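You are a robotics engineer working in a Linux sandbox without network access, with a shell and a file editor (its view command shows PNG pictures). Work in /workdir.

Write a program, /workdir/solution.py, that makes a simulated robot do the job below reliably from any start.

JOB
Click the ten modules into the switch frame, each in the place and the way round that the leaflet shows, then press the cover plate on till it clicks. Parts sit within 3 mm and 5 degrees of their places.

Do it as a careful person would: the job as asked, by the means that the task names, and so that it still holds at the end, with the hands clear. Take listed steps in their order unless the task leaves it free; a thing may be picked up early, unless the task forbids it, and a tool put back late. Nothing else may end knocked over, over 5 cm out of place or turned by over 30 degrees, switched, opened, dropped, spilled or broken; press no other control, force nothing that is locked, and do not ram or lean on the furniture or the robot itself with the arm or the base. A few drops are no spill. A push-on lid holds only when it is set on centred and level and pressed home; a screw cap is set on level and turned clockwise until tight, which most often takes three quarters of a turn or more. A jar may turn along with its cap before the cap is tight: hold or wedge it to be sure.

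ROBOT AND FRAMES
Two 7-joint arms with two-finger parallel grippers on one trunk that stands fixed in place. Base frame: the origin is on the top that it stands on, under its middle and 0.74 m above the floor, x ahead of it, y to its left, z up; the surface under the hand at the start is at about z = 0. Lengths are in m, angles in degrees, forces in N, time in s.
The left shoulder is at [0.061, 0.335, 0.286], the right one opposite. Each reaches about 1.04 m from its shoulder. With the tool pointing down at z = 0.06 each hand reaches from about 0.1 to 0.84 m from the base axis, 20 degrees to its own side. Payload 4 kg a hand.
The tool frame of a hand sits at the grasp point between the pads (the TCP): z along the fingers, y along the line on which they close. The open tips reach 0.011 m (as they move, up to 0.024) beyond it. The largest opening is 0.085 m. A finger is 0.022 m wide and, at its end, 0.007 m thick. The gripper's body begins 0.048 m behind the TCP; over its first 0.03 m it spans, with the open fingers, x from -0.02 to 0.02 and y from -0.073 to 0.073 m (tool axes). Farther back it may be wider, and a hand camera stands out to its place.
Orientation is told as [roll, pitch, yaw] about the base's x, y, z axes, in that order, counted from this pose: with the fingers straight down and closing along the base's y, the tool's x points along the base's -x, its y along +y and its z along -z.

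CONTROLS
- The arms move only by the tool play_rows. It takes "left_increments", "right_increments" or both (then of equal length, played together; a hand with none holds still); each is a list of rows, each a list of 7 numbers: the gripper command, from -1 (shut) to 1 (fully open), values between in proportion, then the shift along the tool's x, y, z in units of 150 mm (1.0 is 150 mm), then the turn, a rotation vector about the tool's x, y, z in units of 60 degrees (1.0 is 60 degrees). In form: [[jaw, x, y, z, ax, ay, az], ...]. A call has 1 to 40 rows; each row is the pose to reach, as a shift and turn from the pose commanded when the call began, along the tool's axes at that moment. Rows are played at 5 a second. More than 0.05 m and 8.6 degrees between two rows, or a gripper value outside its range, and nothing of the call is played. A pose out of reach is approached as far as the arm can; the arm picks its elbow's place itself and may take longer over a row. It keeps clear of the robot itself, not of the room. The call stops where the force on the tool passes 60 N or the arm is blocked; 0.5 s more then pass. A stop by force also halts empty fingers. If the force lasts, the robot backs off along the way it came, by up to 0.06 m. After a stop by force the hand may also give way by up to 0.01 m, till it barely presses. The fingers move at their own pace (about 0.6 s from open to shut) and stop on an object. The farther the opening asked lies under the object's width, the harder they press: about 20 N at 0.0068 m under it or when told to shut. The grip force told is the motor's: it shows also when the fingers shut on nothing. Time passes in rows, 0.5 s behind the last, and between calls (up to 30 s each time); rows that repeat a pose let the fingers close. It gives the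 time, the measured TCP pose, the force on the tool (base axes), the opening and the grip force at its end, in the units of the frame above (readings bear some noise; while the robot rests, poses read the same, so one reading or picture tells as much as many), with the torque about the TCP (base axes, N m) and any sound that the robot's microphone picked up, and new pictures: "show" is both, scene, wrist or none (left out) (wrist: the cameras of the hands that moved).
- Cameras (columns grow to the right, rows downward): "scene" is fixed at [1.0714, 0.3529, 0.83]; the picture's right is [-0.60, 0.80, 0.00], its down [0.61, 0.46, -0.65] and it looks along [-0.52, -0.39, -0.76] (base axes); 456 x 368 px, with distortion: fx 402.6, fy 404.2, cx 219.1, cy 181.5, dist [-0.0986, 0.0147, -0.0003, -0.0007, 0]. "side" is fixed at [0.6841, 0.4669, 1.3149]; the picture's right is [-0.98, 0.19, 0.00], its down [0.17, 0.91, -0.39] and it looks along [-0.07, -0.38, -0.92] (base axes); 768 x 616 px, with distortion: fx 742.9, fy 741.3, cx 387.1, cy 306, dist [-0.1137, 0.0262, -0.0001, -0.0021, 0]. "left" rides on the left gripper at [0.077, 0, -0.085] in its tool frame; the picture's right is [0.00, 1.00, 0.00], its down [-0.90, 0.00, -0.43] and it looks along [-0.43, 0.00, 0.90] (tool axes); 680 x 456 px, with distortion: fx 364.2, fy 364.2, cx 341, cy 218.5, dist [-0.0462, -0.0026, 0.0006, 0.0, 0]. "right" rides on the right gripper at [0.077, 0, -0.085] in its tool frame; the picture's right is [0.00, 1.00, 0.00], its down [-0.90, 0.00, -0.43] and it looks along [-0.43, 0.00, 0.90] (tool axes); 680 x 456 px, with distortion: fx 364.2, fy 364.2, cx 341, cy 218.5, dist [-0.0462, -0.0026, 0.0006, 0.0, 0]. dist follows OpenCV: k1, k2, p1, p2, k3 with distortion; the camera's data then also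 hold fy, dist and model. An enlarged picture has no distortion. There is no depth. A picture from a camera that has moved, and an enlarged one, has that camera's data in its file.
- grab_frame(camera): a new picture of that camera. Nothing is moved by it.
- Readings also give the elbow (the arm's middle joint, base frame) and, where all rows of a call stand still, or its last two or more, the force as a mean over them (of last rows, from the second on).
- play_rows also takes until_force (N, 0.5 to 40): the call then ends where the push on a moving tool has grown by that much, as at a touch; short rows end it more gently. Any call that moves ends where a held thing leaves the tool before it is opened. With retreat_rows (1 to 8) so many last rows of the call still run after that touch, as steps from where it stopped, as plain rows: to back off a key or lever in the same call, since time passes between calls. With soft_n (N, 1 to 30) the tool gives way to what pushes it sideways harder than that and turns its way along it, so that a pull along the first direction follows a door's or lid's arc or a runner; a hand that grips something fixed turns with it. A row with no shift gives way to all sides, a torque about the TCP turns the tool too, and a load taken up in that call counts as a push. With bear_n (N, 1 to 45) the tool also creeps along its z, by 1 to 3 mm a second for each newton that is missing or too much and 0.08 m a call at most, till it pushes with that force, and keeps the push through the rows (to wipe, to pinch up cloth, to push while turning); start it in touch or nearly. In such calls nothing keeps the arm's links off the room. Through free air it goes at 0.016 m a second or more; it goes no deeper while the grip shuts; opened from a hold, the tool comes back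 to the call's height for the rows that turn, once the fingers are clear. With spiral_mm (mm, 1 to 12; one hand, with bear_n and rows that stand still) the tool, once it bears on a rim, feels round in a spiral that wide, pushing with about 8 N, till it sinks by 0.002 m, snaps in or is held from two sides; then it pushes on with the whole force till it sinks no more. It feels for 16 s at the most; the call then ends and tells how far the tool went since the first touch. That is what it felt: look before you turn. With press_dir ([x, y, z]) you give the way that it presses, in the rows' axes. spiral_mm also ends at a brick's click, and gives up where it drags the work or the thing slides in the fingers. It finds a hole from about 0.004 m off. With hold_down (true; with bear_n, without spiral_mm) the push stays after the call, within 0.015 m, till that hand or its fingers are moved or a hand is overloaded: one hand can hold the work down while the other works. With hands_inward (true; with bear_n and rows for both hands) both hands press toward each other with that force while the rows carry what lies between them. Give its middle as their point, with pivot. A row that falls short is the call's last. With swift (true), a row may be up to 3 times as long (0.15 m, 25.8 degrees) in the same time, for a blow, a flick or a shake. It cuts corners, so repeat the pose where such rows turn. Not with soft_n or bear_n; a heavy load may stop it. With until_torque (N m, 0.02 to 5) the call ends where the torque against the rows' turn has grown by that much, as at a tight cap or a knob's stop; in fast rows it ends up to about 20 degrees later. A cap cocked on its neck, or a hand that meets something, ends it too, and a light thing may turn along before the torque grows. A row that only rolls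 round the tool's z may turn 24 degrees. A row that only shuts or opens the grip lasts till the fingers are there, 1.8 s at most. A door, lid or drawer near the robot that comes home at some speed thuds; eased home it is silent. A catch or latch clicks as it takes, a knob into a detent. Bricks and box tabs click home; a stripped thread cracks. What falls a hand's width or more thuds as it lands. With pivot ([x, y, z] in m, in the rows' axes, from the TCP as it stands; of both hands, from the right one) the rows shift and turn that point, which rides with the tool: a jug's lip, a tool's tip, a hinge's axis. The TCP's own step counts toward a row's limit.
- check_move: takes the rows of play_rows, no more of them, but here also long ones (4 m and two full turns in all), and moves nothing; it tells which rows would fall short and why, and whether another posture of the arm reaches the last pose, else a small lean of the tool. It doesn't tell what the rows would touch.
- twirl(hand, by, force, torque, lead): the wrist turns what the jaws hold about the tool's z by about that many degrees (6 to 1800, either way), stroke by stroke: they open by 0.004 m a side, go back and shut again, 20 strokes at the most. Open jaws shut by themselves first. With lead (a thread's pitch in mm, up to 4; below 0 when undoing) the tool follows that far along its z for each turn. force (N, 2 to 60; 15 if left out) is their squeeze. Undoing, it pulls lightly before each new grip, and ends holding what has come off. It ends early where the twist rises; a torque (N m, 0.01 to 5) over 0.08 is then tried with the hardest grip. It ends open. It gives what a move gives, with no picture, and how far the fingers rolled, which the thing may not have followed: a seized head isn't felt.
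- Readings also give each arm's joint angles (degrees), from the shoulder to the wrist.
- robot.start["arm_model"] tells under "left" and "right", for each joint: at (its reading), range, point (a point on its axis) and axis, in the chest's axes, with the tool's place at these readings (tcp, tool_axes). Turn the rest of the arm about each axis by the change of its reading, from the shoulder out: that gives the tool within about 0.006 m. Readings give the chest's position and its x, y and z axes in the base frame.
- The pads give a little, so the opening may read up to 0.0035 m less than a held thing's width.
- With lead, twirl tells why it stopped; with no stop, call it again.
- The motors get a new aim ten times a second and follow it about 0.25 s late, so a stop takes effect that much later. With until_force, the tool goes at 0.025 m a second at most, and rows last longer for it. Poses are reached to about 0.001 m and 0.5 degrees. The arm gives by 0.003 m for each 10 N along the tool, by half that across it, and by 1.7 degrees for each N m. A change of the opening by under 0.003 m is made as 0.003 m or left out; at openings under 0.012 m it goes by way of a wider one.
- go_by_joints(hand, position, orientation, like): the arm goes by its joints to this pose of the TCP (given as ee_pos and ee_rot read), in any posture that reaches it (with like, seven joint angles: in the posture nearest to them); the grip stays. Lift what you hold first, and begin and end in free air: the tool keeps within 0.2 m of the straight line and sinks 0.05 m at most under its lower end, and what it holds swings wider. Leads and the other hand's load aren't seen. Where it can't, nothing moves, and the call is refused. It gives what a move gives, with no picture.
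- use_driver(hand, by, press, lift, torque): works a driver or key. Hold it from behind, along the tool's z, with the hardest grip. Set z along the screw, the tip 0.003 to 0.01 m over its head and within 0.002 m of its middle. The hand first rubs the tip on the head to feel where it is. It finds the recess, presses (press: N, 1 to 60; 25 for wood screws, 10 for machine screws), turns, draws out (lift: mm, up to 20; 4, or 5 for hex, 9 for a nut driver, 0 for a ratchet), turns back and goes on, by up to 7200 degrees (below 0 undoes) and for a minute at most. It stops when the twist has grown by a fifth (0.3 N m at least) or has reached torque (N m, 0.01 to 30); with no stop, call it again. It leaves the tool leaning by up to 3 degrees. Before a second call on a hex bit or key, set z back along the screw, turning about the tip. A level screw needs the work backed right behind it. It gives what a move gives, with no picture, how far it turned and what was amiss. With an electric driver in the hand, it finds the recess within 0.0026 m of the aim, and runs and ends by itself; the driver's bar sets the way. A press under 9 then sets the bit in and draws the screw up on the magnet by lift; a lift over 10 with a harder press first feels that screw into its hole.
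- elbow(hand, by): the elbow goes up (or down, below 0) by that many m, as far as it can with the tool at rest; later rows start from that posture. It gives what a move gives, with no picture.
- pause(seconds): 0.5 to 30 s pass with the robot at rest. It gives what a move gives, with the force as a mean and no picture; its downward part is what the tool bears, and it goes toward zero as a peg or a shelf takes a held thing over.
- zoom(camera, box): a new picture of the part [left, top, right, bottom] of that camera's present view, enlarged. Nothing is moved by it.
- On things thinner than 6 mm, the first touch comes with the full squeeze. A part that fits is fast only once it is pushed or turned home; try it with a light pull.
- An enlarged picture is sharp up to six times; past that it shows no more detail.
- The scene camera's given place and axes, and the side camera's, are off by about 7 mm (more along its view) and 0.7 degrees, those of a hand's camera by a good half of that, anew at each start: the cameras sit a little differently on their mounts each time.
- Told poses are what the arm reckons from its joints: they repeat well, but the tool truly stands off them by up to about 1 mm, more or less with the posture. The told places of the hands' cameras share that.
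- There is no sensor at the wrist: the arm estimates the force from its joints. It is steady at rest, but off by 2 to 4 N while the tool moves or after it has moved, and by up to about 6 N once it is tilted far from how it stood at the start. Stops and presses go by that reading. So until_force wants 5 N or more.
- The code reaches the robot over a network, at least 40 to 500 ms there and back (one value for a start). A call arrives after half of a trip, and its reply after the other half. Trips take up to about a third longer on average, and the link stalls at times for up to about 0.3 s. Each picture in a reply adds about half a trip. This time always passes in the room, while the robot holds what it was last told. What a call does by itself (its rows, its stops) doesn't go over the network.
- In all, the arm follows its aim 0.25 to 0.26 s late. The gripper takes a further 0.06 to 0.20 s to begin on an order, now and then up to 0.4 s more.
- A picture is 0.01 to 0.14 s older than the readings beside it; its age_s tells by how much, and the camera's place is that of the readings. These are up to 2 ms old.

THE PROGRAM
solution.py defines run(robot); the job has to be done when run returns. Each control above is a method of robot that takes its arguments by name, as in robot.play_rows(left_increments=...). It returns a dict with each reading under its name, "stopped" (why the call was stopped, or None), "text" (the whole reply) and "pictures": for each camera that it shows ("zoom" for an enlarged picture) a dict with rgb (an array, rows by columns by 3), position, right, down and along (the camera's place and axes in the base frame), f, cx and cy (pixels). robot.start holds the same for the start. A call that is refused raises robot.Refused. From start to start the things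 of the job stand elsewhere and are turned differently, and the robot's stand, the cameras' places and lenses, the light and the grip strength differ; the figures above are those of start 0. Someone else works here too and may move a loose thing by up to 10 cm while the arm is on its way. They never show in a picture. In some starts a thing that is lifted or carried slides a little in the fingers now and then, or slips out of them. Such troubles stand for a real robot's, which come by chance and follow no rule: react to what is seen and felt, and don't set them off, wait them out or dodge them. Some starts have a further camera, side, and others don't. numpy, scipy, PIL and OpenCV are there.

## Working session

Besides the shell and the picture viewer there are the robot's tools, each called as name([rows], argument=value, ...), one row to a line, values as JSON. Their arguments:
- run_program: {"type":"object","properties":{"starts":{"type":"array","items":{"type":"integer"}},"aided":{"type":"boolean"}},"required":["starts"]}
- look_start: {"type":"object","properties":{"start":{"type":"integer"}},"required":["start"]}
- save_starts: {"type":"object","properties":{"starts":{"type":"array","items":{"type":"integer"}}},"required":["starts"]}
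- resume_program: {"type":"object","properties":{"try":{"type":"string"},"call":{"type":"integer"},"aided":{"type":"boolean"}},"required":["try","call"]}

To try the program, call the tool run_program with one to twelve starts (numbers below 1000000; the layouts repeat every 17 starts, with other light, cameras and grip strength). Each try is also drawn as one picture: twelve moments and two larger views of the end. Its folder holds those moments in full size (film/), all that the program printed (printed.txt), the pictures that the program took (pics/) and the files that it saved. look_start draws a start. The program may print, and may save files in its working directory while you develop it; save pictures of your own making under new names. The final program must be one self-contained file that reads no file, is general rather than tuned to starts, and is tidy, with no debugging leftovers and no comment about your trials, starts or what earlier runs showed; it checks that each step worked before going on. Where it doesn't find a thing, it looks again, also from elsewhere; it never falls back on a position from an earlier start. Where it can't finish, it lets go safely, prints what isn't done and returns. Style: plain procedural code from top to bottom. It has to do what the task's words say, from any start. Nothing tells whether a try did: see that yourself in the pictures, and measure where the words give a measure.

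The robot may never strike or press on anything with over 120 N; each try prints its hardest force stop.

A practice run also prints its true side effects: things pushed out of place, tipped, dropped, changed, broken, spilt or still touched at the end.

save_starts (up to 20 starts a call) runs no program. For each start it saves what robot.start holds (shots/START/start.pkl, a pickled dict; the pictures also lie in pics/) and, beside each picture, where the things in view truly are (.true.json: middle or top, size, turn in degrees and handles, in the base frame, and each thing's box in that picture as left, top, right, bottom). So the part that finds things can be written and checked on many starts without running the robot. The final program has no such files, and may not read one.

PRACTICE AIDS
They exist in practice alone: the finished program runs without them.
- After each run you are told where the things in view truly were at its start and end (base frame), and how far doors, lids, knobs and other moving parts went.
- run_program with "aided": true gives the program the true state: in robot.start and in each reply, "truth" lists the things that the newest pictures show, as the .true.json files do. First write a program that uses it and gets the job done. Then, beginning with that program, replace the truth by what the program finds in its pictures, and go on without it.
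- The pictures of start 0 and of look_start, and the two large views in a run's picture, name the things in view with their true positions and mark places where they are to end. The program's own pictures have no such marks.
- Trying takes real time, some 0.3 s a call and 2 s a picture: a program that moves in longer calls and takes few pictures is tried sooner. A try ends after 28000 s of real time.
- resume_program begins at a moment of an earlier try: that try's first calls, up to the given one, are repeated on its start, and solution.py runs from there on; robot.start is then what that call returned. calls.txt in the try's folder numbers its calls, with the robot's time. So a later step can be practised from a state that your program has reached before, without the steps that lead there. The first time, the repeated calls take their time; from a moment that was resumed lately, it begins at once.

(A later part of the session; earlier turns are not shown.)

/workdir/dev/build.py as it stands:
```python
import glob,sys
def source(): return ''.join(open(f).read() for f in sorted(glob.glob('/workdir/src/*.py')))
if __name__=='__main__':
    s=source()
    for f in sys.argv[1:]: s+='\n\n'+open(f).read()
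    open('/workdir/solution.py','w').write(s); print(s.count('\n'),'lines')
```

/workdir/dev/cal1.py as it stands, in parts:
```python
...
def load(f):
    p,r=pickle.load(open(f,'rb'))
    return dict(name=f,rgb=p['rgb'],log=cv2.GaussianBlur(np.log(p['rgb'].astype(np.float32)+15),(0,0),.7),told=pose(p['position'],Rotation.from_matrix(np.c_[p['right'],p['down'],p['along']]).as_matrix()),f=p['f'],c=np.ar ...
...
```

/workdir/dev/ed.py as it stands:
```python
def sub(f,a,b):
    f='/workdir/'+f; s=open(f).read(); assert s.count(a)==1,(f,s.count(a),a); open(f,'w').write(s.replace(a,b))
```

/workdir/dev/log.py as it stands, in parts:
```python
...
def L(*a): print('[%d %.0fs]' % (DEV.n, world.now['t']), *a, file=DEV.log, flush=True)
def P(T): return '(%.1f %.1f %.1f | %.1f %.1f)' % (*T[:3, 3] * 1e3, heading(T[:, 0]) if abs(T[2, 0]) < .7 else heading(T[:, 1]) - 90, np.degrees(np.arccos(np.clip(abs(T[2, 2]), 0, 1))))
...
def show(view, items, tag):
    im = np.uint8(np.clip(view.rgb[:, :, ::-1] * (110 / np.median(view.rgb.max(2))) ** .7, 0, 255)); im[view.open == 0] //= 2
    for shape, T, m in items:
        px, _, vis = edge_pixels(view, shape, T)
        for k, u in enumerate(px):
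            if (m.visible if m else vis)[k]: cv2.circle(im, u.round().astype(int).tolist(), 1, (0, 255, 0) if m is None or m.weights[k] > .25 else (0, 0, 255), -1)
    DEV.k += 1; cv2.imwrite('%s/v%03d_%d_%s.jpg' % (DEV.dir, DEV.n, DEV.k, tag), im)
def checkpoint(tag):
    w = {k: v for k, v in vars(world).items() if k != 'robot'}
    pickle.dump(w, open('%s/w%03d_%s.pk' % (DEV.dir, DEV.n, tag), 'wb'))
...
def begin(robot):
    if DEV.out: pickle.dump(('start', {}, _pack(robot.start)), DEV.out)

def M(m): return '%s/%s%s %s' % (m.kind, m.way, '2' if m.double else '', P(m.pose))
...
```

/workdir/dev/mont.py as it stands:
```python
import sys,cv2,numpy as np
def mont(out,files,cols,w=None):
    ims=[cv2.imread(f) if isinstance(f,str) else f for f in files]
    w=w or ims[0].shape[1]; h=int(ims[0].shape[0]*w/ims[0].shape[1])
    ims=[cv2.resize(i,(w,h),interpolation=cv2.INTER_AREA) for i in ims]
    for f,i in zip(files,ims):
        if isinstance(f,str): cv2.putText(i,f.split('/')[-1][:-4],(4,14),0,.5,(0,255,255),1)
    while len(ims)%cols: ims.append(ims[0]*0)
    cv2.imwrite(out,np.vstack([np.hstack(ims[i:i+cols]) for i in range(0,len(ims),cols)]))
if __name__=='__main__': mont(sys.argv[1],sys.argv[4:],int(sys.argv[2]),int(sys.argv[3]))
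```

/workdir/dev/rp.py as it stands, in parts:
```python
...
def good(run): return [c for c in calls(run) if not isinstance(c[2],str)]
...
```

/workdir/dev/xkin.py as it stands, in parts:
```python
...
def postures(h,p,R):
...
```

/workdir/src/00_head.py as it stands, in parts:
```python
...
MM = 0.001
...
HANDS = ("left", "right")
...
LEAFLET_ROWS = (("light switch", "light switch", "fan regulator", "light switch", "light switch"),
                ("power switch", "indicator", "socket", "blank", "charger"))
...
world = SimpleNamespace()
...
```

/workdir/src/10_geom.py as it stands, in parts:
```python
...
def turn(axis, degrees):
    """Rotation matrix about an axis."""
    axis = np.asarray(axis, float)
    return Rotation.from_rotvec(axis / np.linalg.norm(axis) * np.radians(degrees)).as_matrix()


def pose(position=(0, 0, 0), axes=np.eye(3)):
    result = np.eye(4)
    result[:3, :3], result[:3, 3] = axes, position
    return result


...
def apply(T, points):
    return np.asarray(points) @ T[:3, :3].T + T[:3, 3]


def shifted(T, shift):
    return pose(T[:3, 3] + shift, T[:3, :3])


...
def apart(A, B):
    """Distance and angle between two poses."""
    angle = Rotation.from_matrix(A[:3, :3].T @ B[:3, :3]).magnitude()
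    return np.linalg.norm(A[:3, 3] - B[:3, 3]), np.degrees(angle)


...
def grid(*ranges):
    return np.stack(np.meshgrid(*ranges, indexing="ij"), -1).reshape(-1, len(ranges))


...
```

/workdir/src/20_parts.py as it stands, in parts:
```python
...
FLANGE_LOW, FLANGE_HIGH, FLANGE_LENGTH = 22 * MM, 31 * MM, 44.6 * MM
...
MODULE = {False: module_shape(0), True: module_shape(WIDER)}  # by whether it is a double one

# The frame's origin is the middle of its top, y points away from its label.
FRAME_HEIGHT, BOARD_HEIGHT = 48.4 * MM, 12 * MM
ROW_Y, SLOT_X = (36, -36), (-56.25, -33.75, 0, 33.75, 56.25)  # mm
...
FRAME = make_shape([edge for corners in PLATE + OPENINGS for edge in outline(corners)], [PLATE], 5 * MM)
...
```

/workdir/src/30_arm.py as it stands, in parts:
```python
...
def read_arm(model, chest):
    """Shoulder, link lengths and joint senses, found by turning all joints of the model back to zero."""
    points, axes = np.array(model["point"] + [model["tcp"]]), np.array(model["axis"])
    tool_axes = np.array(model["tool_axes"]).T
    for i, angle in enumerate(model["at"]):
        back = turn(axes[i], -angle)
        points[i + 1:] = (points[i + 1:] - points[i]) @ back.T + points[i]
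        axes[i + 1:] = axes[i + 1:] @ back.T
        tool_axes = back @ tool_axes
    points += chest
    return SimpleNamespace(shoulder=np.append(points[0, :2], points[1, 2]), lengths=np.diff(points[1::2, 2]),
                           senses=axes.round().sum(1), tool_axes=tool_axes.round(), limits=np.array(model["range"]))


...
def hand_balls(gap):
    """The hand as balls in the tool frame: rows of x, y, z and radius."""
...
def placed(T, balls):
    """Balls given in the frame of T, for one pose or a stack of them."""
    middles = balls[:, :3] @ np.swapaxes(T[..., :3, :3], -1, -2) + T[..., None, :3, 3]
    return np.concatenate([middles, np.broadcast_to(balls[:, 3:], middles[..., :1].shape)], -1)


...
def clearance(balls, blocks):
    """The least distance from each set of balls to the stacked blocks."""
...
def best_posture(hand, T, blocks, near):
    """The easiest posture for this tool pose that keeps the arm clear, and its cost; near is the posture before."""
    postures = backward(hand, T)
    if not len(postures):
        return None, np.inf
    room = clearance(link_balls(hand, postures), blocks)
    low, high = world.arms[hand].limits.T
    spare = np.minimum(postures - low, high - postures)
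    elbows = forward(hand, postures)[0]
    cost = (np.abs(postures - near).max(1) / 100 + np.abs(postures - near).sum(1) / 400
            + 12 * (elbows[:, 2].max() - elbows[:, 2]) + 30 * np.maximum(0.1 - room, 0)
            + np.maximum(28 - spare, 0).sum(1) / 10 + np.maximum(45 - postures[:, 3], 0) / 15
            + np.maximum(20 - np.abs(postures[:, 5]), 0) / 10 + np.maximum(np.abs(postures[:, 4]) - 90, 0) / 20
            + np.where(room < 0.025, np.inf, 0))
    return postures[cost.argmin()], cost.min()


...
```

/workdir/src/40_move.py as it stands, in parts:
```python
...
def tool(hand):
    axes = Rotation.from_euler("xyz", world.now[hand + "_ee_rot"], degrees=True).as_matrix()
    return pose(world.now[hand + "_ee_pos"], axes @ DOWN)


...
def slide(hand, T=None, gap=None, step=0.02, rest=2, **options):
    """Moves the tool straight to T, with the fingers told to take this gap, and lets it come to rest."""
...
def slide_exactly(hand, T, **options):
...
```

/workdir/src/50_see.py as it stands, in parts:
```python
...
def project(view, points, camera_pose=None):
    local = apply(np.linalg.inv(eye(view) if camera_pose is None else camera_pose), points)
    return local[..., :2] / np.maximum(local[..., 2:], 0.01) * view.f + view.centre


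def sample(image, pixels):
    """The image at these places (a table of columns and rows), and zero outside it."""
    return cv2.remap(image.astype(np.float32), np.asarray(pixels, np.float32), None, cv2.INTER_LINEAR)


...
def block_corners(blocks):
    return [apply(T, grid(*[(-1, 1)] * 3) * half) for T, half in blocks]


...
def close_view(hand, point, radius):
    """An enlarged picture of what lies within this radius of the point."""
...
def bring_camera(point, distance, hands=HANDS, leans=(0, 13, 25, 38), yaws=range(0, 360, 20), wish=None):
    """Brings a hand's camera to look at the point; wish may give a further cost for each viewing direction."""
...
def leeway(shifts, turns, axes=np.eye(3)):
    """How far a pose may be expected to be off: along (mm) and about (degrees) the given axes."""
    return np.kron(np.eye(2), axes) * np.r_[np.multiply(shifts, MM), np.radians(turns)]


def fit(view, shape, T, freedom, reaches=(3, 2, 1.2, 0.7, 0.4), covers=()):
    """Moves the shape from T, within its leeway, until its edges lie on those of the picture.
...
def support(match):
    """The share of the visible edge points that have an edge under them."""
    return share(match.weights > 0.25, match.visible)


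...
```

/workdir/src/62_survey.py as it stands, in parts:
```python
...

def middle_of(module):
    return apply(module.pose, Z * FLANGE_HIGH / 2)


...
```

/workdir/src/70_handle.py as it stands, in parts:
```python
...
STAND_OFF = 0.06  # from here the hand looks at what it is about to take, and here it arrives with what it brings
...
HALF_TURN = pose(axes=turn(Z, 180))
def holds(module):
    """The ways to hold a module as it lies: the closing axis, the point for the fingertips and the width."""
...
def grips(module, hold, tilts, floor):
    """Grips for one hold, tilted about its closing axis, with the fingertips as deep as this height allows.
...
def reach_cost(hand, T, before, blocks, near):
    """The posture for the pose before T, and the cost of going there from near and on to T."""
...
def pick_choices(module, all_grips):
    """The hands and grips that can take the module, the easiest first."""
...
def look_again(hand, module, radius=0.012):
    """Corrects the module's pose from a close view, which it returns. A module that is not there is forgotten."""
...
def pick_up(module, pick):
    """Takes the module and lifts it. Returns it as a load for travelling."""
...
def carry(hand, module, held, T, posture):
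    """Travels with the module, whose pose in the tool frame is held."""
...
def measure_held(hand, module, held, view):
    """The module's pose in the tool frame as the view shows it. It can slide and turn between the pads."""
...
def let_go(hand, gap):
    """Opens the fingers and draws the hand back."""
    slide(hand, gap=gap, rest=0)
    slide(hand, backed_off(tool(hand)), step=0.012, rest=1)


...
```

View /tmp/f.png

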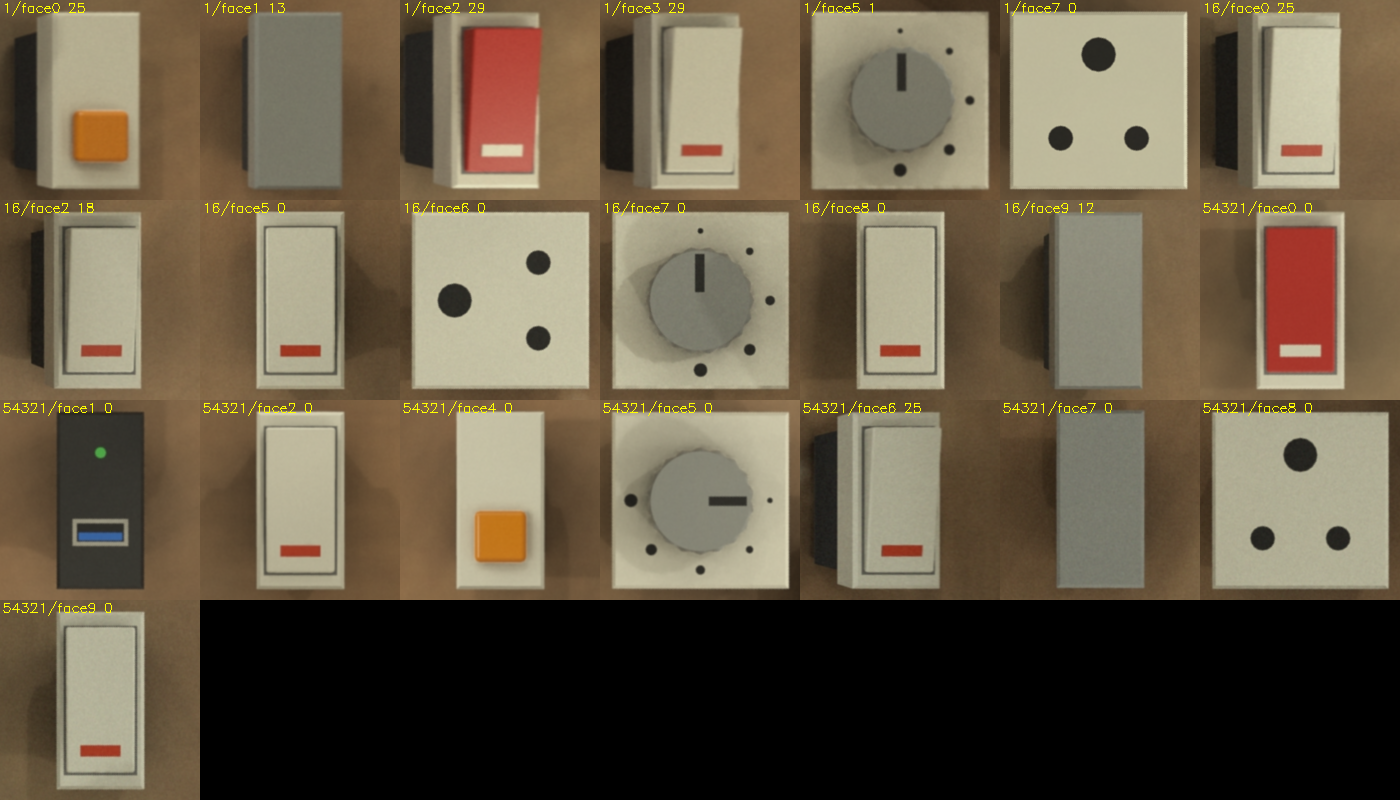

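```bash
cd /workdir && python3 - <<'E'
import sys; sys.path.insert(0,'dev')
from ed import sub
sub('src/30_arm.py','''    points += chest
''','''    points += chest
    limits = np.array(model["range"])
    limits[5, 0] = 3  # the wrist is only ever bent one way
''')
sub('src/30_arm.py','limits=np.array(model["range"]))','limits=limits)')
sub('src/30_arm.py','''            + np.maximum(20 - np.abs(postures[:, 5]), 0) / 10 + np.maximum(np.abs(postures[:, 4]) - 90, 0) / 20
            + np.where(room < 0.025, np.inf, 0))''','''            + np.maximum(np.abs(postures[:, 4]) - 90, 0) / 50 + np.where(room < 0.025, np.inf, 0))''')
sub('src/20_parts.py','''# The frame's origin''','''# What each face shows: x, y, z in mm, and the colour there in a light that makes the bench look like WOOD.
WOOD, WHITE, GREY, BLACK = (120, 95, 65), (190, 187, 160), (125, 127, 113), (45, 45, 38)
RED, ORANGE, GREEN, BLUE = (175, 60, 45), (200, 120, 25), (80, 170, 70), (60, 100, 165)
FACES = {
    "light switch": [(0, 12.7, 32.5, RED), (0, 6, 33, WHITE), (0, -6, 34, WHITE), (0, -12.7, 34.5, WHITE)],
    "power switch": [(0, 12.7, 32.5, WHITE), (0, 6, 33, RED), (0, -6, 34, RED), (0, -12.7, 34.5, RED)],
    "indicator": [(0, 12, 34, ORANGE), (0, 6, 34, ORANGE), (0, -6, 31, WHITE), (0, -12, 31, WHITE)],
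    "charger": [(0, 9, 31, BLUE), (0, 0, 31, BLACK), (0, -8, 31, BLACK), (0, -12, 31, GREEN)],
    "blank": [(0, 12.7, 31, GREY), (0, 6, 31, GREY), (0, -6, 31, GREY), (0, -12.7, 31, GREY)],
    "socket": [(0, 11.5, 31, BLACK), (9.5, -9.5, 31, BLACK), (-9.5, -9.5, 31, BLACK), (0, 0, 31, WHITE)],
    "fan regulator": [(0, 7, 43, BLACK), (0, -7, 43, GREY), (7, 0, 43, GREY), (-7, 0, 43, GREY), (-17, 17, 31, WHITE)],
}
DOUBLE_KINDS = ("socket", "fan regulator")

# The frame's origin''')
sub('src/62_survey.py','''def middle_of(module):''','''def read_face(view, module):
    """The kind of an upright module and its pose with y toward the top of its face, or None if that is unclear."""
    light = WOOD / world.wood_colours[view.camera]
    choices = []
    for kind, patches in FACES.items():
        if (kind in DOUBLE_KINDS) != module.double:
            continue
        points = (np.array([patch[:3] for patch in patches]) + grid(*[(-1, -0.5, 0, 0.5, 1)] * 2, [0])[:, None]) * MM
        for yaw in range(0, 180 if kind == "blank" else 360, 90 if module.double else 180):
            T = module.pose @ pose(axes=turn(Z, yaw))
            pixels = project(view, apply(T, points))
            errors = np.log((sample(view.rgb, pixels) * light + 15) / (np.array([patch[3] for patch in patches]) + 15))
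            errors -= 0.6 * errors.mean(1, keepdims=True)
            choices.append((np.sqrt(np.mean(errors ** 2, axis=(1, 2))).min(), kind, T))
    best, second = sorted(choices, key=lambda choice: choice[0])[:2]
    return best[1:] if best[0] < 0.22 and best[0] < 0.7 * second[0] else None


def middle_of(module):''')
E
cat > dev/faces2.py <<'E'
from rp import *
import __main__; __main__.SimpleNamespace=SimpleNamespace
import builtins
_s=sorted
def sorted(x,**k):
    r=_s(x,**k)
    if k: print('   ',[(round(a[0],3),a[1]) for a in r[:3]],end=' ')
    return r
read_face.__globals__['sorted']=sorted
for f in _s(glob.glob('runs/009_start*/face*.pk')):
    v,m,world.mount_errors,world.wood_colours,world.wood=pickle.load(open(f,'rb'))
    r=read_face(v,m); print(f[14:],r and (r[0],round(apart(r[1],m.pose)[1])))
E
python3 dev/faces2.py
```

```text
    [(0.078, 'indicator'), (0.36, 'light switch'), (0.367, 'power switch')] 1/face0.pk ('indicator', 180)
    [(0.027, 'blank'), (0.376, 'light switch'), (0.376, 'light switch')] 1/face1.pk ('blank', 0)
    [(0.105, 'power switch'), (0.332, 'light switch'), (0.338, 'blank')] 1/face2.pk ('power switch', 180)
    [(0.05, 'light switch'), (0.225, 'blank'), (0.403, 'indicator')] 1/face3.pk ('light switch', 180)
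    [(0.036, 'fan regulator'), (0.388, 'fan regulator'), (0.395, 'fan regulator')] 1/face5.pk ('fan regulator', 0)
    [(0.027, 'socket'), (0.179, 'fan regulator'), (0.44, 'fan regulator')] 1/face7.pk ('socket', 0)
    [(0.083, 'light switch'), (0.287, 'blank'), (0.405, 'indicator')] 16/face0.pk ('light switch', 180)
    [(0.047, 'light switch'), (0.309, 'blank'), (0.398, 'power switch')] 16/face2.pk ('light switch', 180)
    [(0.042, 'light switch'), (0.387, 'blank'), (0.402, 'power switch')] 16/face5.pk ('light switch', 180)
    [(0.018, 'socket'), (0.176, 'fan regulator'), (0.442, 'fan regulator')] 16/face6.pk ('socket', 90)
    [(0.03, 'fan regulator'), (0.42, 'fan regulator'), (0.447, 'fan regulator')] 16/face7.pk ('fan regulator', 0)
    [(0.034, 'light switch'), (0.355, 'blank'), (0.404, 'power switch')] 16/face8.pk ('light switch', 180)
    [(0.035, 'blank'), (0.36, 'light switch'), (0.372, 'light switch')] 16/face9.pk ('blank', 0)
    [(0.046, 'power switch'), (0.419, 'indicator'), (0.434, 'charger')] 54321/face0.pk ('power switch', 180)
    [(0.074, 'charger'), (0.29, 'power switch'), (0.314, 'blank')] 54321/face1.pk ('charger', 180)
    [(0.034, 'light switch'), (0.36, 'blank'), (0.4, 'indicator')] 54321/face2.pk ('light switch', 180)
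    [(0.023, 'indicator'), (0.409, 'light switch'), (0.415, 'power switch')] 54321/face4.pk ('indicator', 180)
    [(0.017, 'fan regulator'), (0.413, 'fan regulator'), (0.414, 'fan regulator')] 54321/face5.pk ('fan regulator', 90)
    [(0.066, 'light switch'), (0.365, 'blank'), (0.388, 'power switch')] 54321/face6.pk ('light switch', 180)
    [(0.014, 'blank'), (0.365, 'light switch'), (0.373, 'light switch')] 54321/face7.pk ('blank', 0)
    [(0.051, 'socket'), (0.159, 'fan regulator'), (0.423, 'fan regulator')] 54321/face8.pk ('socket', 0)
    [(0.03, 'light switch'), (0.343, 'blank'), (0.41, 'indicator')] 54321/face9.pk ('light switch', 180)
```

```bash
cd /workdir && python3 - <<'E'
import sys; sys.path.insert(0,'dev')
from ed import sub
sub('src/20_parts.py','''"fan regulator": [(0, 7, 43, BLACK), (0, -7, 43, GREY), (7, 0, 43, GREY), (-7, 0, 43, GREY), (-17, 17, 31, WHITE)],''',
'''"fan regulator": [(0, 9, 43, BLACK), (0, 4, 43, BLACK), (0, -7, 43, GREY), (7, 0, 43, GREY), (-17, 17, 31, WHITE)],''')
E
cat > src/75_fit.py <<'E'


# ---------------------------------------------------------------- clicking the modules in

HOVER = FLANGE_LOW + 0.016  # this far above its seat a module clears its neighbours


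def seat(frame, slot):
    row, column = slot
    return frame @ pose(np.array([SLOT_X[column], ROW_Y[row], 0]) * MM - FLANGE_LOW * Z)


def plan_fit(module, slot):
    """The pick and the posture over the slot for an upright module, or None. The pads stay above the flange's foot."""
    all_grips = list(grips(module, holds(module)[0], range(-24, 25, 8), module.pose[2, 3] + FLANGE_LOW + 1.5 * MM))
    choices = []
    for pick in pick_choices(module, all_grips):
        for flip in (pose(), HALF_TURN)[:1 + (module.kind == "blank")]:
            T = seat(world.frame, slot) @ flip @ pick.grip.pose
            posture, cost = reach_cost(pick.hand, T, shifted(T, STAND_OFF * Z), pick.blocks, pick.posture)
            balls = hand_balls(pick.gap)
            if cost < np.inf and clearance(placed(T, balls[balls[:, 3] > 0.01]), pick.blocks) > 0.008:
                choices.append((pick.cost + cost + abs(pick.grip.tilt) / 8, pick, flip, posture))
    return min(choices, key=lambda choice: choice[0])[1:] if choices else None


def frame_as_seen(hand, slot):
    """The frame's pose in a picture taken from where the hand is, so that the errors of the arm cancel out."""
    view = close_view(hand, world.frame[:3, 3], 0.13)
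    covers = block_corners([(T, half + MM) for T, half in map(module_block, world.modules)])
    covers = [corners for corners in covers if corners[:, 2].max() > FRAME_HEIGHT]
    frame, match = fit(view, FRAME, world.frame, leeway((2, 2, 1.5), (0.4, 0.4, 0.5)), (2, 1.5, 1, 0.7, 0.4), covers)
    return frame, view, match
E
cat > dev/x2.py <<'E'
def resume(robot, path):
    vars(world).update(pickle.load(open(path, 'rb'))); world.robot = robot; world.now.update(robot.start)
    for h in HANDS: world.arms[h].limits[5, 0] = 3
def run(robot):
    begin(robot); resume(robot, '/workdir/runs/009_start54321/' + [f for f in __import__('os').listdir('/workdir/runs/009_start54321') if f.endswith('stood.pk')][0])
    L([M(m) for m in world.modules])
    for m in list(world.modules)[:5]:
        if m.way != 'upright': continue
        h = bring_camera(middle_of(m), 0.22)
        m.kind, m.pose = read_face(look_again(h, m), m)
        slot = next((r, c) for r in (0, 1) for c in range(5) if LEAFLET_ROWS[r][c] == m.kind and all(o.slot != (r, c) for o in world.modules))
        pick, flip, posture = plan_fit(m, slot); h = pick.hand
        L('FIT', M(m), slot, h, pick.grip.tilt, posture.round())
        held = pick_up(m, pick)
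        held, _ = measure_held(h, m, held, close_view(h, middle_of(m), 0.045))
        T = seat(world.frame, slot) @ flip @ np.linalg.inv(held)
        carry(h, m, held, shifted(T, STAND_OFF * Z), posture)
        slide_exactly(h, shifted(T, HOVER * Z)); m.pose = tool(h) @ held
        held, _ = measure_held(h, m, held, close_view(h, middle_of(m), 0.045))
        frame, view, match = frame_as_seen(h, slot); show(view, [(FRAME, frame, match)], 'frame')
        L('frame', P(frame), 'vs', P(world.frame), support(match), match.visible.sum())
        T = seat(frame, slot) @ flip @ np.linalg.inv(held)
        slide_exactly(h, shifted(T, (HOVER - .004) * Z))
        checkpoint('hover')
        slide(h, shifted(T, .008 * Z), step=.004, until_force=12)
        for d in (6, 4, 3, 2, 1, 0, -1, -2, -3, -4, -6, -8):
            r = slide(h, shifted(T, d * MM * Z), rest=3)
            L('   depth', d, 'at %.1f' % ((tool(h) - T)[2, 3] * 1e3), r[h + '_contact_force'], r[h + '_moment'])
            if 'heard' in r['text'] or r[h + '_contact_force'][2] > 40: break
        m.pose = seat(world.frame, slot) @ flip; m.slot = slot
        let_go(h, pick.grip.width + .008)
        v = close_view(h, middle_of(m), .05); Tm, match = fit(v, MODULE[m.double], m.pose, leeway((2, 2, 2), (2, 2, 2))); show(v, [(MODULE[m.double], Tm, match)], 'seated')
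        L('seated', P(Tm), P(m.pose))
E
python3 dev/build.py dev/log.py dev/x2.py; tail -3 runs/009_start54321/calls.txt; ls runs/009_start54321/w*; tail -5 runs/009_start54321/log.txt
```

```text
1464 lines
245 550.1 s go_by_joints
246 553.5 s go_by_joints
247 553.7 s zoom
runs/009_start54321/w056_found.pk
runs/009_start54321/w247_stood.pk
[243 545s]  slide {'gap': 0.0596, 'rest': 0} False z 43.0 F [-2.4, -1.5, -1.3] gap 0.0596
[244 547s]  slide {'step': 0.012, 'rest': 1} [-0.6  0.7 -1.9] z 83.7 F [-1.0, -1.0, -2.2] gap 0.0596
[244 547s] vias 1
[246 554s] travel left (408.3 220.8 130.6 | -99.9 18.3) q [ -7.  24. -11. 118. -20.  42. 112.] dq 0.4
[247 554s] again None/upright (398.6 177.2 0.5 | 59.8 0.0) judged [(0.7, 0.69), (1.0, 0.8)]
```

resume_program(try="009_start54321", call=247)

```text
start 54321: the program ran to its end; ended at 763 s after 131 calls; force stops 0; side effects: none; picture: runs/010_start54321/film.png
truly, at the start (base frame, m): light switch middle [0.334, -0.274, 0.011], turned -79.0 degrees; light switch middle [0.308, -0.166, 0.011], turned -104.0 degrees; fan regulator middle [0.491, -0.095, 0.022], turned 4.0 degrees; light switch middle [0.399, -0.124, 0.011], turned -18.0 degrees; light switch middle [0.5, 0.194, 0.011], turned 143.0 degrees; power switch middle [0.225, 0.127, 0.011], turned 11.0 degrees; indicator module middle [0.486, -0.166, 0.011], turned 52.0 degrees; socket module middle [0.708, -0.117, 0.016], turned 64.0 degrees; blank module middle [0.572, 0.136, 0.01], turned -118.0 degrees; charger module middle [0.29, 0.083, 0.01], turned -37.0 degrees; cover plate middle [0.863, -0.092, 0.022], turned -171.0 degrees; leaflet middle [0.62, -0.346, 0.133], turned -180.0 degrees; insulating tape roll middle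 [0.16, -0.378, 0.009], turned -180.0 degrees
truly, at the end (base frame, m): light switch middle [0.399, 0.175, 0.018], turned -120.0 degrees; light switch middle [0.676, -0.014, 0.044], turned -180.0 degrees; fan regulator middle [0.491, -0.095, 0.022], turned 4.0 degrees; light switch middle [0.344, -0.113, 0.016], turned -91.0 degrees; light switch middle [0.612, 0.229, 0.018], turned 90.0 degrees; power switch middle [0.676, 0.058, 0.044], turned 180.0 degrees; indicator module middle [0.654, 0.058, 0.043], turned 180.0 degrees; socket module middle [0.708, -0.117, 0.016], turned 64.0 degrees; blank module middle [0.524, 0.295, 0.016], turned -60.0 degrees; charger module middle [0.564, 0.058, 0.042], turned -180.0 degrees; cover plate middle [0.863, -0.092, 0.022], turned -171.0 degrees; batten rest middle [0.863, -0.092, 0.009], turned -174.0 degrees; leaflet middle [0.62, -0.346, 0.133], turned -180.0 degrees; insulating tape roll middle [0.16, -0.378, 0.009], turned -180.0 degrees
```

```bash
cd /workdir && R=runs/010_start54321; grep -E "FIT|depth|heard|frame|seated|held|SETB|until_force" $R/log.txt | cut -c1-190; ls $R/*.jpg | tr '\n' ' '
```

```text
[2 553s] FIT power switch/upright (415.0 86.7 0.8 | -60.0 0.0) (1, 0) left 0 [ 16.  62. -28.  40.  25.  82. 147.]
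[7 563s]  slide {'step': 0.005, 'until_force': 8} [ 0.1 -0.   0.3] z 46.9 F [-0.6, -0.1, 0.0] gap 0.0596
[10 567s] held: slip [ 0.85  0.12 -0.46] [ 0.  -0.3  0.1] score 1.91 gap 0.0449 1
[14 576s] held: slip [0.41 0.56 0.36] [0.1 0.2 0.1] score 1.95 gap 0.0449 1
[15 576s] frame (619.9 24.5 48.3 | 179.7 0.3) vs (619.7 22.2 48.4 | 179.9 0.0) 0.9951923076923077 208
[18 582s]  slide {'step': 0.004, 'until_force': 12} [ 0.   0.  -0.1] z 79.3 F [-0.2, 1.1, 1.7] gap 0.0449
[19 584s]    depth 6 at 5.8 [0.9, 1.5, 0.9] [-0.14, 0.1, 0.06]
[20 585s]    depth 4 at 4.1 [-0.1, 1.4, 1.3] [-0.2, 0.05, 0.05]
[21 587s]    depth 3 at 3.1 [-0.7, 3.1, 1.9] [-0.34, -0.04, 0.05]
[22 589s]    depth 2 at 2.6 [-0.5, 2.6, 5.4] [-0.3, 0.04, 0.02]
[23 591s]    depth 1 at 2.4 [-0.5, 1.9, 7.1] [-0.24, 0.27, 0.04]
[24 592s]    depth 0 at 2.4 [-1.6, 2.4, 9.7] [-0.21, 0.31, 0.06]
[25 594s]    depth -1 at 2.3 [-0.4, 2.2, 13.0] [-0.22, 0.31, 0.03]
[26 595s] play_rows None ['heard: snap']
[26 595s]    depth -2 at 1.1 [-3.0, 1.9, 17.2] [0.02, 0.38, 0.01]
[29 599s] seated (675.9 58.8 27.9 | 179.0 0.9) (676.0 58.0 26.4 | 179.9 0.0)
[31 602s] FIT charger/upright (420.8 -9.0 0.2 | -30.1 0.0) (1, 4) left 0 [ 25.  44.  -7.  73.   5.  63. -32.]
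[36 611s]  slide {'step': 0.005, 'until_force': 8} [-0.1  0.4 -0.4] z 45.3 F [-1.0, 0.6, 2.1] gap 0.0596
[39 615s] held: slip [-0.73  1.38 -0.22] [-0.1  0.5  0.5] score 1.72 gap 0.0449 1
[45 630s] held: slip [-0.25 -1.25 -0.34] [-0.2 -0.6  0.1] score 2.00 gap 0.0449 1
[46 630s] frame (619.8 23.5 48.5 | 179.8 0.0) vs (619.7 22.2 48.4 | 179.9 0.0) 0.9903381642512077 207
[50 638s]  slide {'step': 0.004, 'until_force': 12} [ 0.  -0.  -0.1] z 78.9 F [0.0, 0.2, 1.0] gap 0.0449
[51 639s]    depth 6 at 5.9 [-1.1, -0.2, 0.6] [0.08, -0.16, 0.11]
[52 641s]    depth 4 at 3.8 [0.0, 0.7, 0.5] [0.13, -0.05, 0.07]
[53 642s]    depth 3 at 3.1 [-0.2, -1.2, -0.2] [0.01, -0.12, 0.08]
[54 644s]    depth 2 at 2.0 [-0.8, 1.0, 0.7] [-0.17, -0.04, 0.03]
[55 645s]    depth 1 at 2.0 [0.2, 1.5, 3.4] [-0.11, -0.01, 0.0]
[56 647s]    depth 0 at 1.9 [-0.8, 0.7, 6.7] [-0.11, 0.02, -0.04]
[57 648s]    depth -1 at 2.1 [-2.4, 1.3, 8.6] [-0.13, -0.1, -0.02]
[58 650s]    depth -2 at 2.0 [-4.4, 1.6, 16.3] [0.06, -0.2, -0.12]
[59 651s]    depth -3 at 1.8 [-7.5, 3.0, 24.1] [0.01, -0.1, 0.08]
[60 653s] play_rows None ['heard: snap']
[60 653s]    depth -4 at -1.3 [-7.5, 3.1, 28.5] [-0.18, 0.09, -0.04]
[63 656s] seated (563.5 59.6 27.2 | 179.9 0.2) (563.5 58.3 26.4 | 179.9 0.0)
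[65 660s] FIT light switch/upright (587.8 -143.0 0.8 | 179.8 0.0) (0, 0) left 8 [ 19.  62. -39.  44.  40.  77. -46.]
[70 669s]  slide {'step': 0.005, 'until_force': 8} [ 0.6 -0.1 -0.1] z 47.7 F [-0.1, 0.7, 2.2] gap 0.0596
[73 673s] held: slip [ 0.48 -0.11  0.15] [ 0.  -0.3  0.1] score 1.99 gap 0.0444 1
[79 681s] held: slip [-0.06  0.3  -0.86] [0.  0.  0.2] score 1.96 gap 0.0444 1
[80 681s] frame (620.0 24.1 49.0 | 179.8 0.2) vs (619.7 22.2 48.4 | 179.9 0.0) 0.9715909090909091 176
[84 688s]  slide {'step': 0.004, 'until_force': 12} [ 0.1 -0.4  0.2] z 80.9 F [0.6, 0.7, 0.2] gap 0.0444
[85 690s]    depth 6 at 6.8 [1.6, -1.1, 3.0] [-0.14, -0.08, 0.02]
[86 691s]    depth 4 at 4.3 [1.7, -1.1, 3.3] [-0.3, 0.06, -0.03]
[87 693s]    depth 3 at 2.9 [1.0, -1.0, 3.1] [-0.27, -0.06, -0.03]
[88 694s]    depth 2 at 2.6 [0.8, -0.7, 3.5] [-0.28, -0.05, -0.05]
[89 696s]    depth 1 at 2.5 [1.1, -1.6, 6.5] [-0.15, -0.1, -0.03]
[90 697s]    depth 0 at 2.5 [-0.3, -1.5, 7.8] [-0.13, -0.22, 0.07]
[91 699s]    depth -1 at 2.5 [-0.7, 0.4, 9.8] [-0.25, -0.15, 0.01]
[92 700s]    depth -2 at 2.4 [-2.2, 1.3, 16.2] [-0.24, -0.01, 0.02]
[93 702s]    depth -3 at 2.3 [-4.5, 1.8, 21.9] [-0.18, -0.11, -0.08]
[94 703s] play_rows None ['heard: snap']
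[94 703s]    depth -4 at -1.3 [-3.3, 0.8, 24.7] [-0.28, -0.18, 0.06]
[97 707s] seated (675.7 -12.7 26.7 | -180.0 0.7) (675.9 -14.0 26.4 | 179.9 0.0)
[102 716s] FIT indicator/upright (319.4 -11.3 0.9 | 119.9 0.0) (1, 1) left 0 [ 18.  57. -18.  49.  15.  76. -32.]
[107 728s]  slide {'step': 0.005, 'until_force': 8} [-0.1  0.  -0.1] z 46.5 F [0.0, 0.8, 0.7] gap 0.0596
[110 732s] held: slip [ 0.91 -0.02 -0.28] [-0.  -0.2  0. ] score 1.95 gap 0.0449 1
[114 739s] held: slip [ 0.28 -0.14 -0.52] [ 0. -0. -0.] score 1.97 gap 0.0449 1
[115 739s] frame (619.7 23.9 48.5 | 179.7 0.1) vs (619.7 22.2 48.4 | 179.9 0.0) 0.8759124087591241 137
[119 746s]  slide {'step': 0.004, 'until_force': 12} [0.1 0.3 0.2] z 79.3 F [1.7, -1.6, 2.9] gap 0.0449
[120 747s]    depth 6 at 6.7 [1.5, -1.0, 3.3] [0.08, -0.27, 0.09]
[121 749s]    depth 4 at 3.8 [2.1, -0.4, 2.7] [-0.05, -0.2, 0.08]
[122 750s]    depth 3 at 3.1 [3.6, 0.4, 2.6] [-0.15, -0.19, 0.18]
[123 752s]    depth 2 at 3.1 [1.9, 1.2, 4.1] [-0.14, -0.25, 0.14]
[124 753s]    depth 1 at 3.1 [2.5, 0.5, 5.7] [-0.12, -0.2, 0.09]
[125 755s]    depth 0 at 3.0 [1.9, 1.7, 9.7] [-0.11, -0.18, 0.08]
[126 756s]    depth -1 at 2.9 [1.4, 1.4, 14.8] [-0.17, -0.19, 0.03]
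[127 758s]    depth -2 at 2.6 [-0.9, 1.7, 21.7] [-0.15, -0.18, -0.02]
[128 759s] play_rows None ['heard: snap']
[128 759s]    depth -3 at 0.8 [-1.0, 2.6, 26.5] [-0.19, -0.24, -0.03]
[131 763s] seated (653.6 59.2 27.6 | 179.8 0.3) (653.5 58.1 26.4 | 179.9 0.0)
runs/010_start54321/v002_1_again.jpg runs/010_start54321/v005_2_again.jpg runs/010_start54321/v010_3_held.jpg runs/010_start54321/v014_4_held.jpg runs/010_start54321/v015_5_frame.jpg runs/010_start54321/v029_6_seated.jpg runs/010_start54321/v031_7_again.jpg runs/010_start54321/v034_8_again.jpg runs/010_start54321/v039_9_held.jpg runs/010_start54321/v045_10_held.jpg runs/010_start54321/v046_11_frame.jpg runs/010_start54321/v063_12_seated.jpg runs/010_start54321/v065_13_again.jpg runs/010_start54321/v068_14_again.jpg runs/010_start54321/v073_15_held.jpg runs/010_start54321/v079_16_held.jpg runs/010_start54321/v080_17_frame.jpg runs/010_start54321/v097_18_seated.jpg runs/010_start54321/v102_19_again.jpg runs/010_start54321/v105_20_again.jpg runs/010_start54321/v110_21_held.jpg runs/010_start54321/v114_22_held.jpg runs/010_start54321/v115_23_frame.jpg runs/010_start54321/v131_24_seated.jpg 
```

```bash
cd /workdir && R=runs/010_start54321; python3 dev/mont.py /tmp/m.png 3 520 $R/v115_23_frame.jpg $R/v114_22_held.jpg $R/v131_24_seated.jpg $R/v045_10_held.jpg $R/v063_12_seated.jpg $R/v080_17_frame.jpg
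```

```text
(no output)
```

View /tmp/m.png

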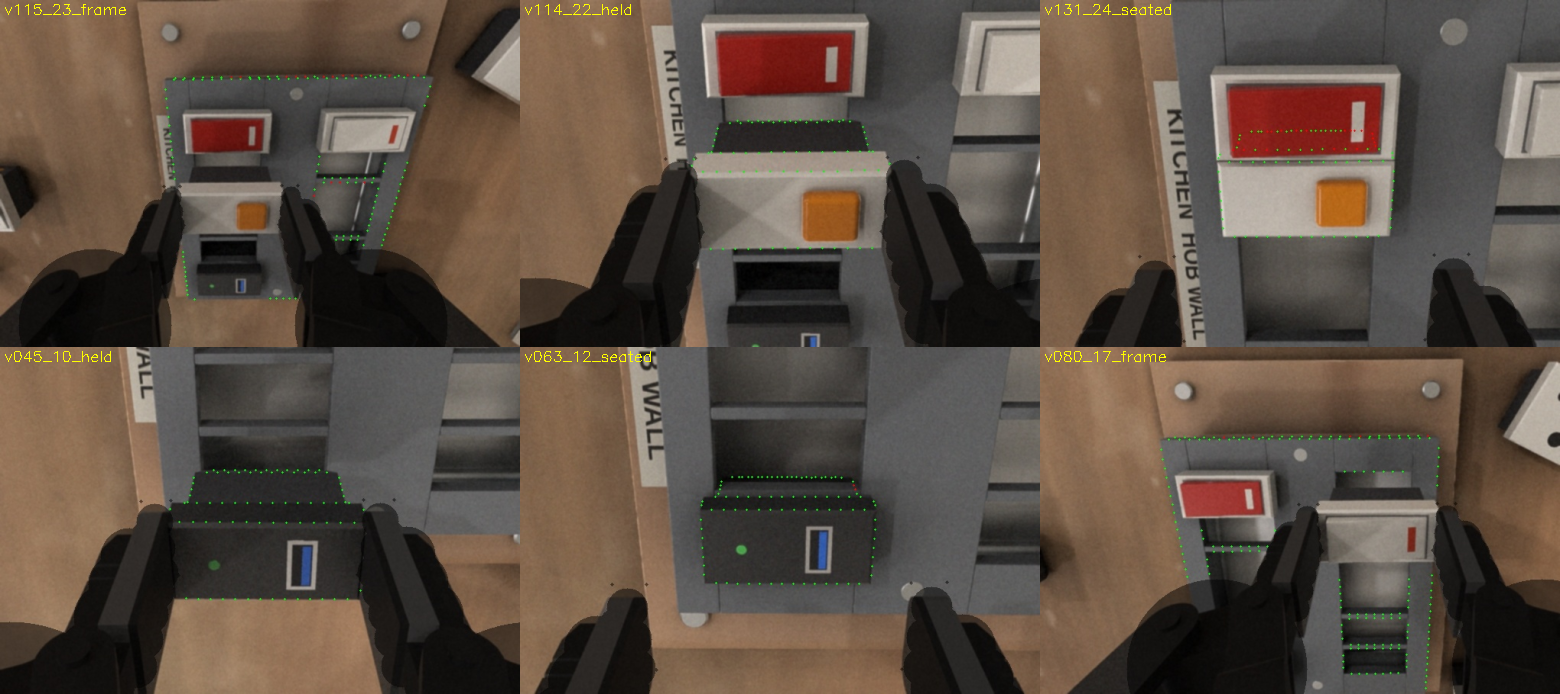

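```bash
cd /workdir && python3 - <<'E'
import sys; sys.path.insert(0,'dev')
from rp import *
C=good('runs/010_start54321')
r=C[26][2]; print([k for k in r]); print(r['text'][-700:])
C=good('runs/009_start16')
for i,c in enumerate(C):
    if c[2]['stopped']: print(i,c[0],c[2]['stopped'][:200], c[2]['text'][-300:])
E
grep -n -B3 -A8 "SETBACK" runs/009_start16/log.txt | cut -c1-170 | head -70
```

```text
['stopped', 'text', 't', 'left_ee_pos', 'left_ee_rot', 'left_contact_force', 'left_moment', 'left_finger_gap', 'left_finger_force', 'left_joint angles', 'left_elbow', 'right_ee_pos', 'right_ee_rot', 'right_contact_force', 'right_moment', 'right_finger_gap', 'right_finger_force', 'right_joint angles', 'right_elbow', 'chest position', 'chest axes', '2.72 times; it has an f, cx and cy of its own', 'pictures', 'arm_model', 'left_mean force', 'right_mean force', "left joints allow a turn about the tool's z of", '2.37 times; it has an f, cx and cy of its own', '1.88 times; it has an f, cx and cy of its own', '1.86 times; it has an f, cx and cy of its own', '0.96 times; it has an f, cx and cy of its own', 'heard']

left_moment: [0.02, 0.38, 0.01]
left_finger_gap: 0.0449
left_finger_force: 22.8
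left_joint angles: [15.4, 65.7, -26.4, 43.4, 24.7, 75.0, 146.7]
left_elbow: [0.43, 0.2339, 0.462]
right_ee_pos: [0.2698, -0.2295, 0.3762]
right_ee_rot: [0.2, 0.2, -67.0]
right_contact_force: [1.0, -0.7, -0.1]
right_mean force: [1.16, -0.63, -0.03]
right_moment: [0.21, 0.28, -0.12]
right_finger_gap: 0.0596
right_finger_force: 0.0
right_joint angles: [41.6, -12.0, 12.5, 103.9, 2.4, 87.6, 83.6]
right_elbow: [-0.0011, -0.3908, 0.6977]
left joints allow a turn about the tool's z of: [30.0, -350.0]
chest position: [-0.0001, 0.0, 0.2857]
chest axes: [[1.0, 0.0, 0.0004], [0.0, 1.0, 0.0], [-0.0004, 0.0, 1.0]]
heard: snap
139 play_rows stopped in row 4 (left hand): the held thing left the tool; the commanded pose is now the measured one elbow: [0.0269, -0.4271, 0.694]
left joints allow a turn about the tool's z of: [260.0, -190.0]
chest position: [0.0, 0.0001, 0.2859]
chest axes: [[1.0, 0.0, 0.0], [0.0, 1.0, 0.0], [0.0, 0.0, 1.0]]
stopped in row 4 (left hand): the held thing left the tool; the commanded pose is now the measured one
154 play_rows stopped in row 6 (right hand): the force on the tool changed by as much as was asked; the commanded pose now lies on the row's line, as far along as the tool got out the tool's z of: [310.0, -140.0]
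chest position: [0.0, 0.0001, 0.2859]
chest axes: [[1.0, 0.0, 0.0], [0.0, 1.0, 0.0], [0.0, 0.0, 1.0]]
stopped in row 6 (right hand): the force on the tool changed by as much as was asked; the commanded pose now lies on the row's line, as far along as the tool got
90-[87 210s]  slide {'gap': 0.0596, 'rest': 0} False z 71.7 F [-4.0, 0.5, 0.2] gap 0.0595
91-[87 210s] vias 2
92-[90 216s] travel right (263.3 87.2 64.5 | -41.4 50.0) q [ 22.  53. -19. 104. -46.  49. 142.] dq 2.1
93:[91 216s] look_again SETBACK a module is not where it was
94:[91 216s] SETBACK a module is not where it was
95-[92 218s]  slide {'gap': 0.07, 'rest': 0} False z 64.4 F [-4.0, 1.0, -2.3] gap 0.0708
96-[93 220s]  slide {'step': 0.012, 'rest': 1} [0.2 0.  0.3] z 103.3 F [-3.0, 2.2, -0.8] gap 0.0703
97-[93 220s] plan_move None/side (345.4 63.5 9.0 | -210.9 84.6) right tilt 0 w 0.033 gap 0.048 cost 5.0 -> side (281.5 32.2 8.9 | -210.0 84.6)
98-[94 226s]  slide {'gap': 0.048, 'rest': 0} False z 103.1 F [-3.3, 2.1, -1.0] gap 0.0475
99-[94 226s] vias 2
100-[97 234s] travel right (337.6 68.2 87.5 | 59.1 5.4) q [ 74.  44.  37.  96. -37.  55.  37.] dq 3.1
101-[98 234s] again None/side (347.8 63.2 9.2 | -211.2 84.6) judged [(0.47, 0.78), (0.47, 0.78), (0.94, 0.74), (0.94, 0.74)]
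102-[99 236s]  slide {'rest': 1} [ 0.3  0.1 -0.3] z 62.4 F [-0.2, 1.7, -0.6] gap 0.0475
--
130-[126 290s]  slide {'gap': 0.0596, 'rest': 0} False z 83.8 F [-3.1, 1.3, -0.9] gap 0.0595
131-[126 290s] vias 1
132-[128 295s] travel right (371.9 -20.7 87.3 | -122.1 0.0) q [  7.  50. -63. 106.  53.  60. 146.] dq 1.5
133:[129 295s] look_again SETBACK a module is not where it was
134:[129 295s] SETBACK a module is not where it was
135-[130 297s]  slide {'gap': 0.07, 'rest': 0} False z 87.7 F [0.4, 0.5, -1.0] gap 0.0708
136-[131 299s]  slide {'step': 0.012, 'rest': 1} [-0.4  0.6 -0.1] z 147.6 F [0.5, 0.8, 0.4] gap 0.0708
137-[131 299s] plan_move None/side (377.1 99.1 9.0 | 13.2 84.6) left tilt -40 w 0.0446 gap 0.06 cost 5.2 -> upright (460.0 564.0 0.0 | 150.0 0.0)
138-[132 306s] travel right (270.0 -229.9 375.9 | -170.2 0.0) q [ 70. -14.  32. 104.   7.  88. 151.] dq 1.9
139-[133 307s]  slide {'gap': 0.0596, 'rest': 0} False z 375.9 F [0.9, 1.0, -0.3] gap 0.0593
140-[134 312s] travel left (453.2 117.0 73.3 | 13.2 40.0) q [  8.  60. -17.  68.  -6.  87. -32.] dq 1.7
141-[135 312s] again None/side (377.9 99.8 9.7 | 12.6 84.5) judged [(-1.98, 0.51), (-1.94, 0.51), (0.9, 0.8), (0.85, 0.79)]
142-[136 314s]  slide {'rest': 1} [0.1 0.1 0. ] z 54.9 F [0.3, 0.0, 0.6] gap 0.0593
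--
144-[138 318s]  slide {'gap': 0, 'rest': 0} False z 28.2 F [1.1, 1.7, 0.3] gap 0.0449
145-[139 320s] play_rows stopped in row 4 (left hand): the held thing left the tool; the comman []
146-[139 320s]  slide {'step': 0.012, 'rest': 0} [  0.5   0.4 -14.7] z 73.5 F [1.0, 0.3, -0.5] gap 0.0185
147:[139 320s] SETBACK the module is not between the fingers
148-[140 321s]  slide {'gap': 0.07, 'rest': 0} False z 73.8 F [0.8, 0.6, -0.6] gap 0.0701
149-[141 323s]  slide {'step': 0.012, 'rest': 1} [0.5 0.3 0.4] z 120.0 F [0.5, -0.6, 0.7] gap 0.0701
150-[141 323s] plan_move None/side (489.6 151.1 9.0 | -43.6 84.6) right tilt 20 w 0.0446 gap 0.06 cost 6.0 -> side (130.5 219.8 8.9 | -30.0 84.6)
151-[142 331s] travel left (270.0 430.1 375.9 | 52.7 0.0) q [ -9. -12.  13. 104.   3.  88. -32.] dq 0.4
152-[143 332s]  slide {'gap': 0.0596, 'rest': 0} False z 376.1 F [-0.4, 1.1, 0.3] gap 0.0595
153-[144 337s] travel right (527.9 114.7 84.2 | 136.5 20.0) q [ 28.  62. -17.  51.  -5.  72. 101.] dq 0.7
154-[145 337s] again None/side (492.9 150.9 9.2 | -43.8 84.6) judged [(1.0, 0.74), (1.0, 0.74)]
155-[146 339s]  slide {'rest': 1} [-0.2 -0.1 -0.3] z 60.5 F [-0.6, 1.1, -1.6] gap 0.0595
```

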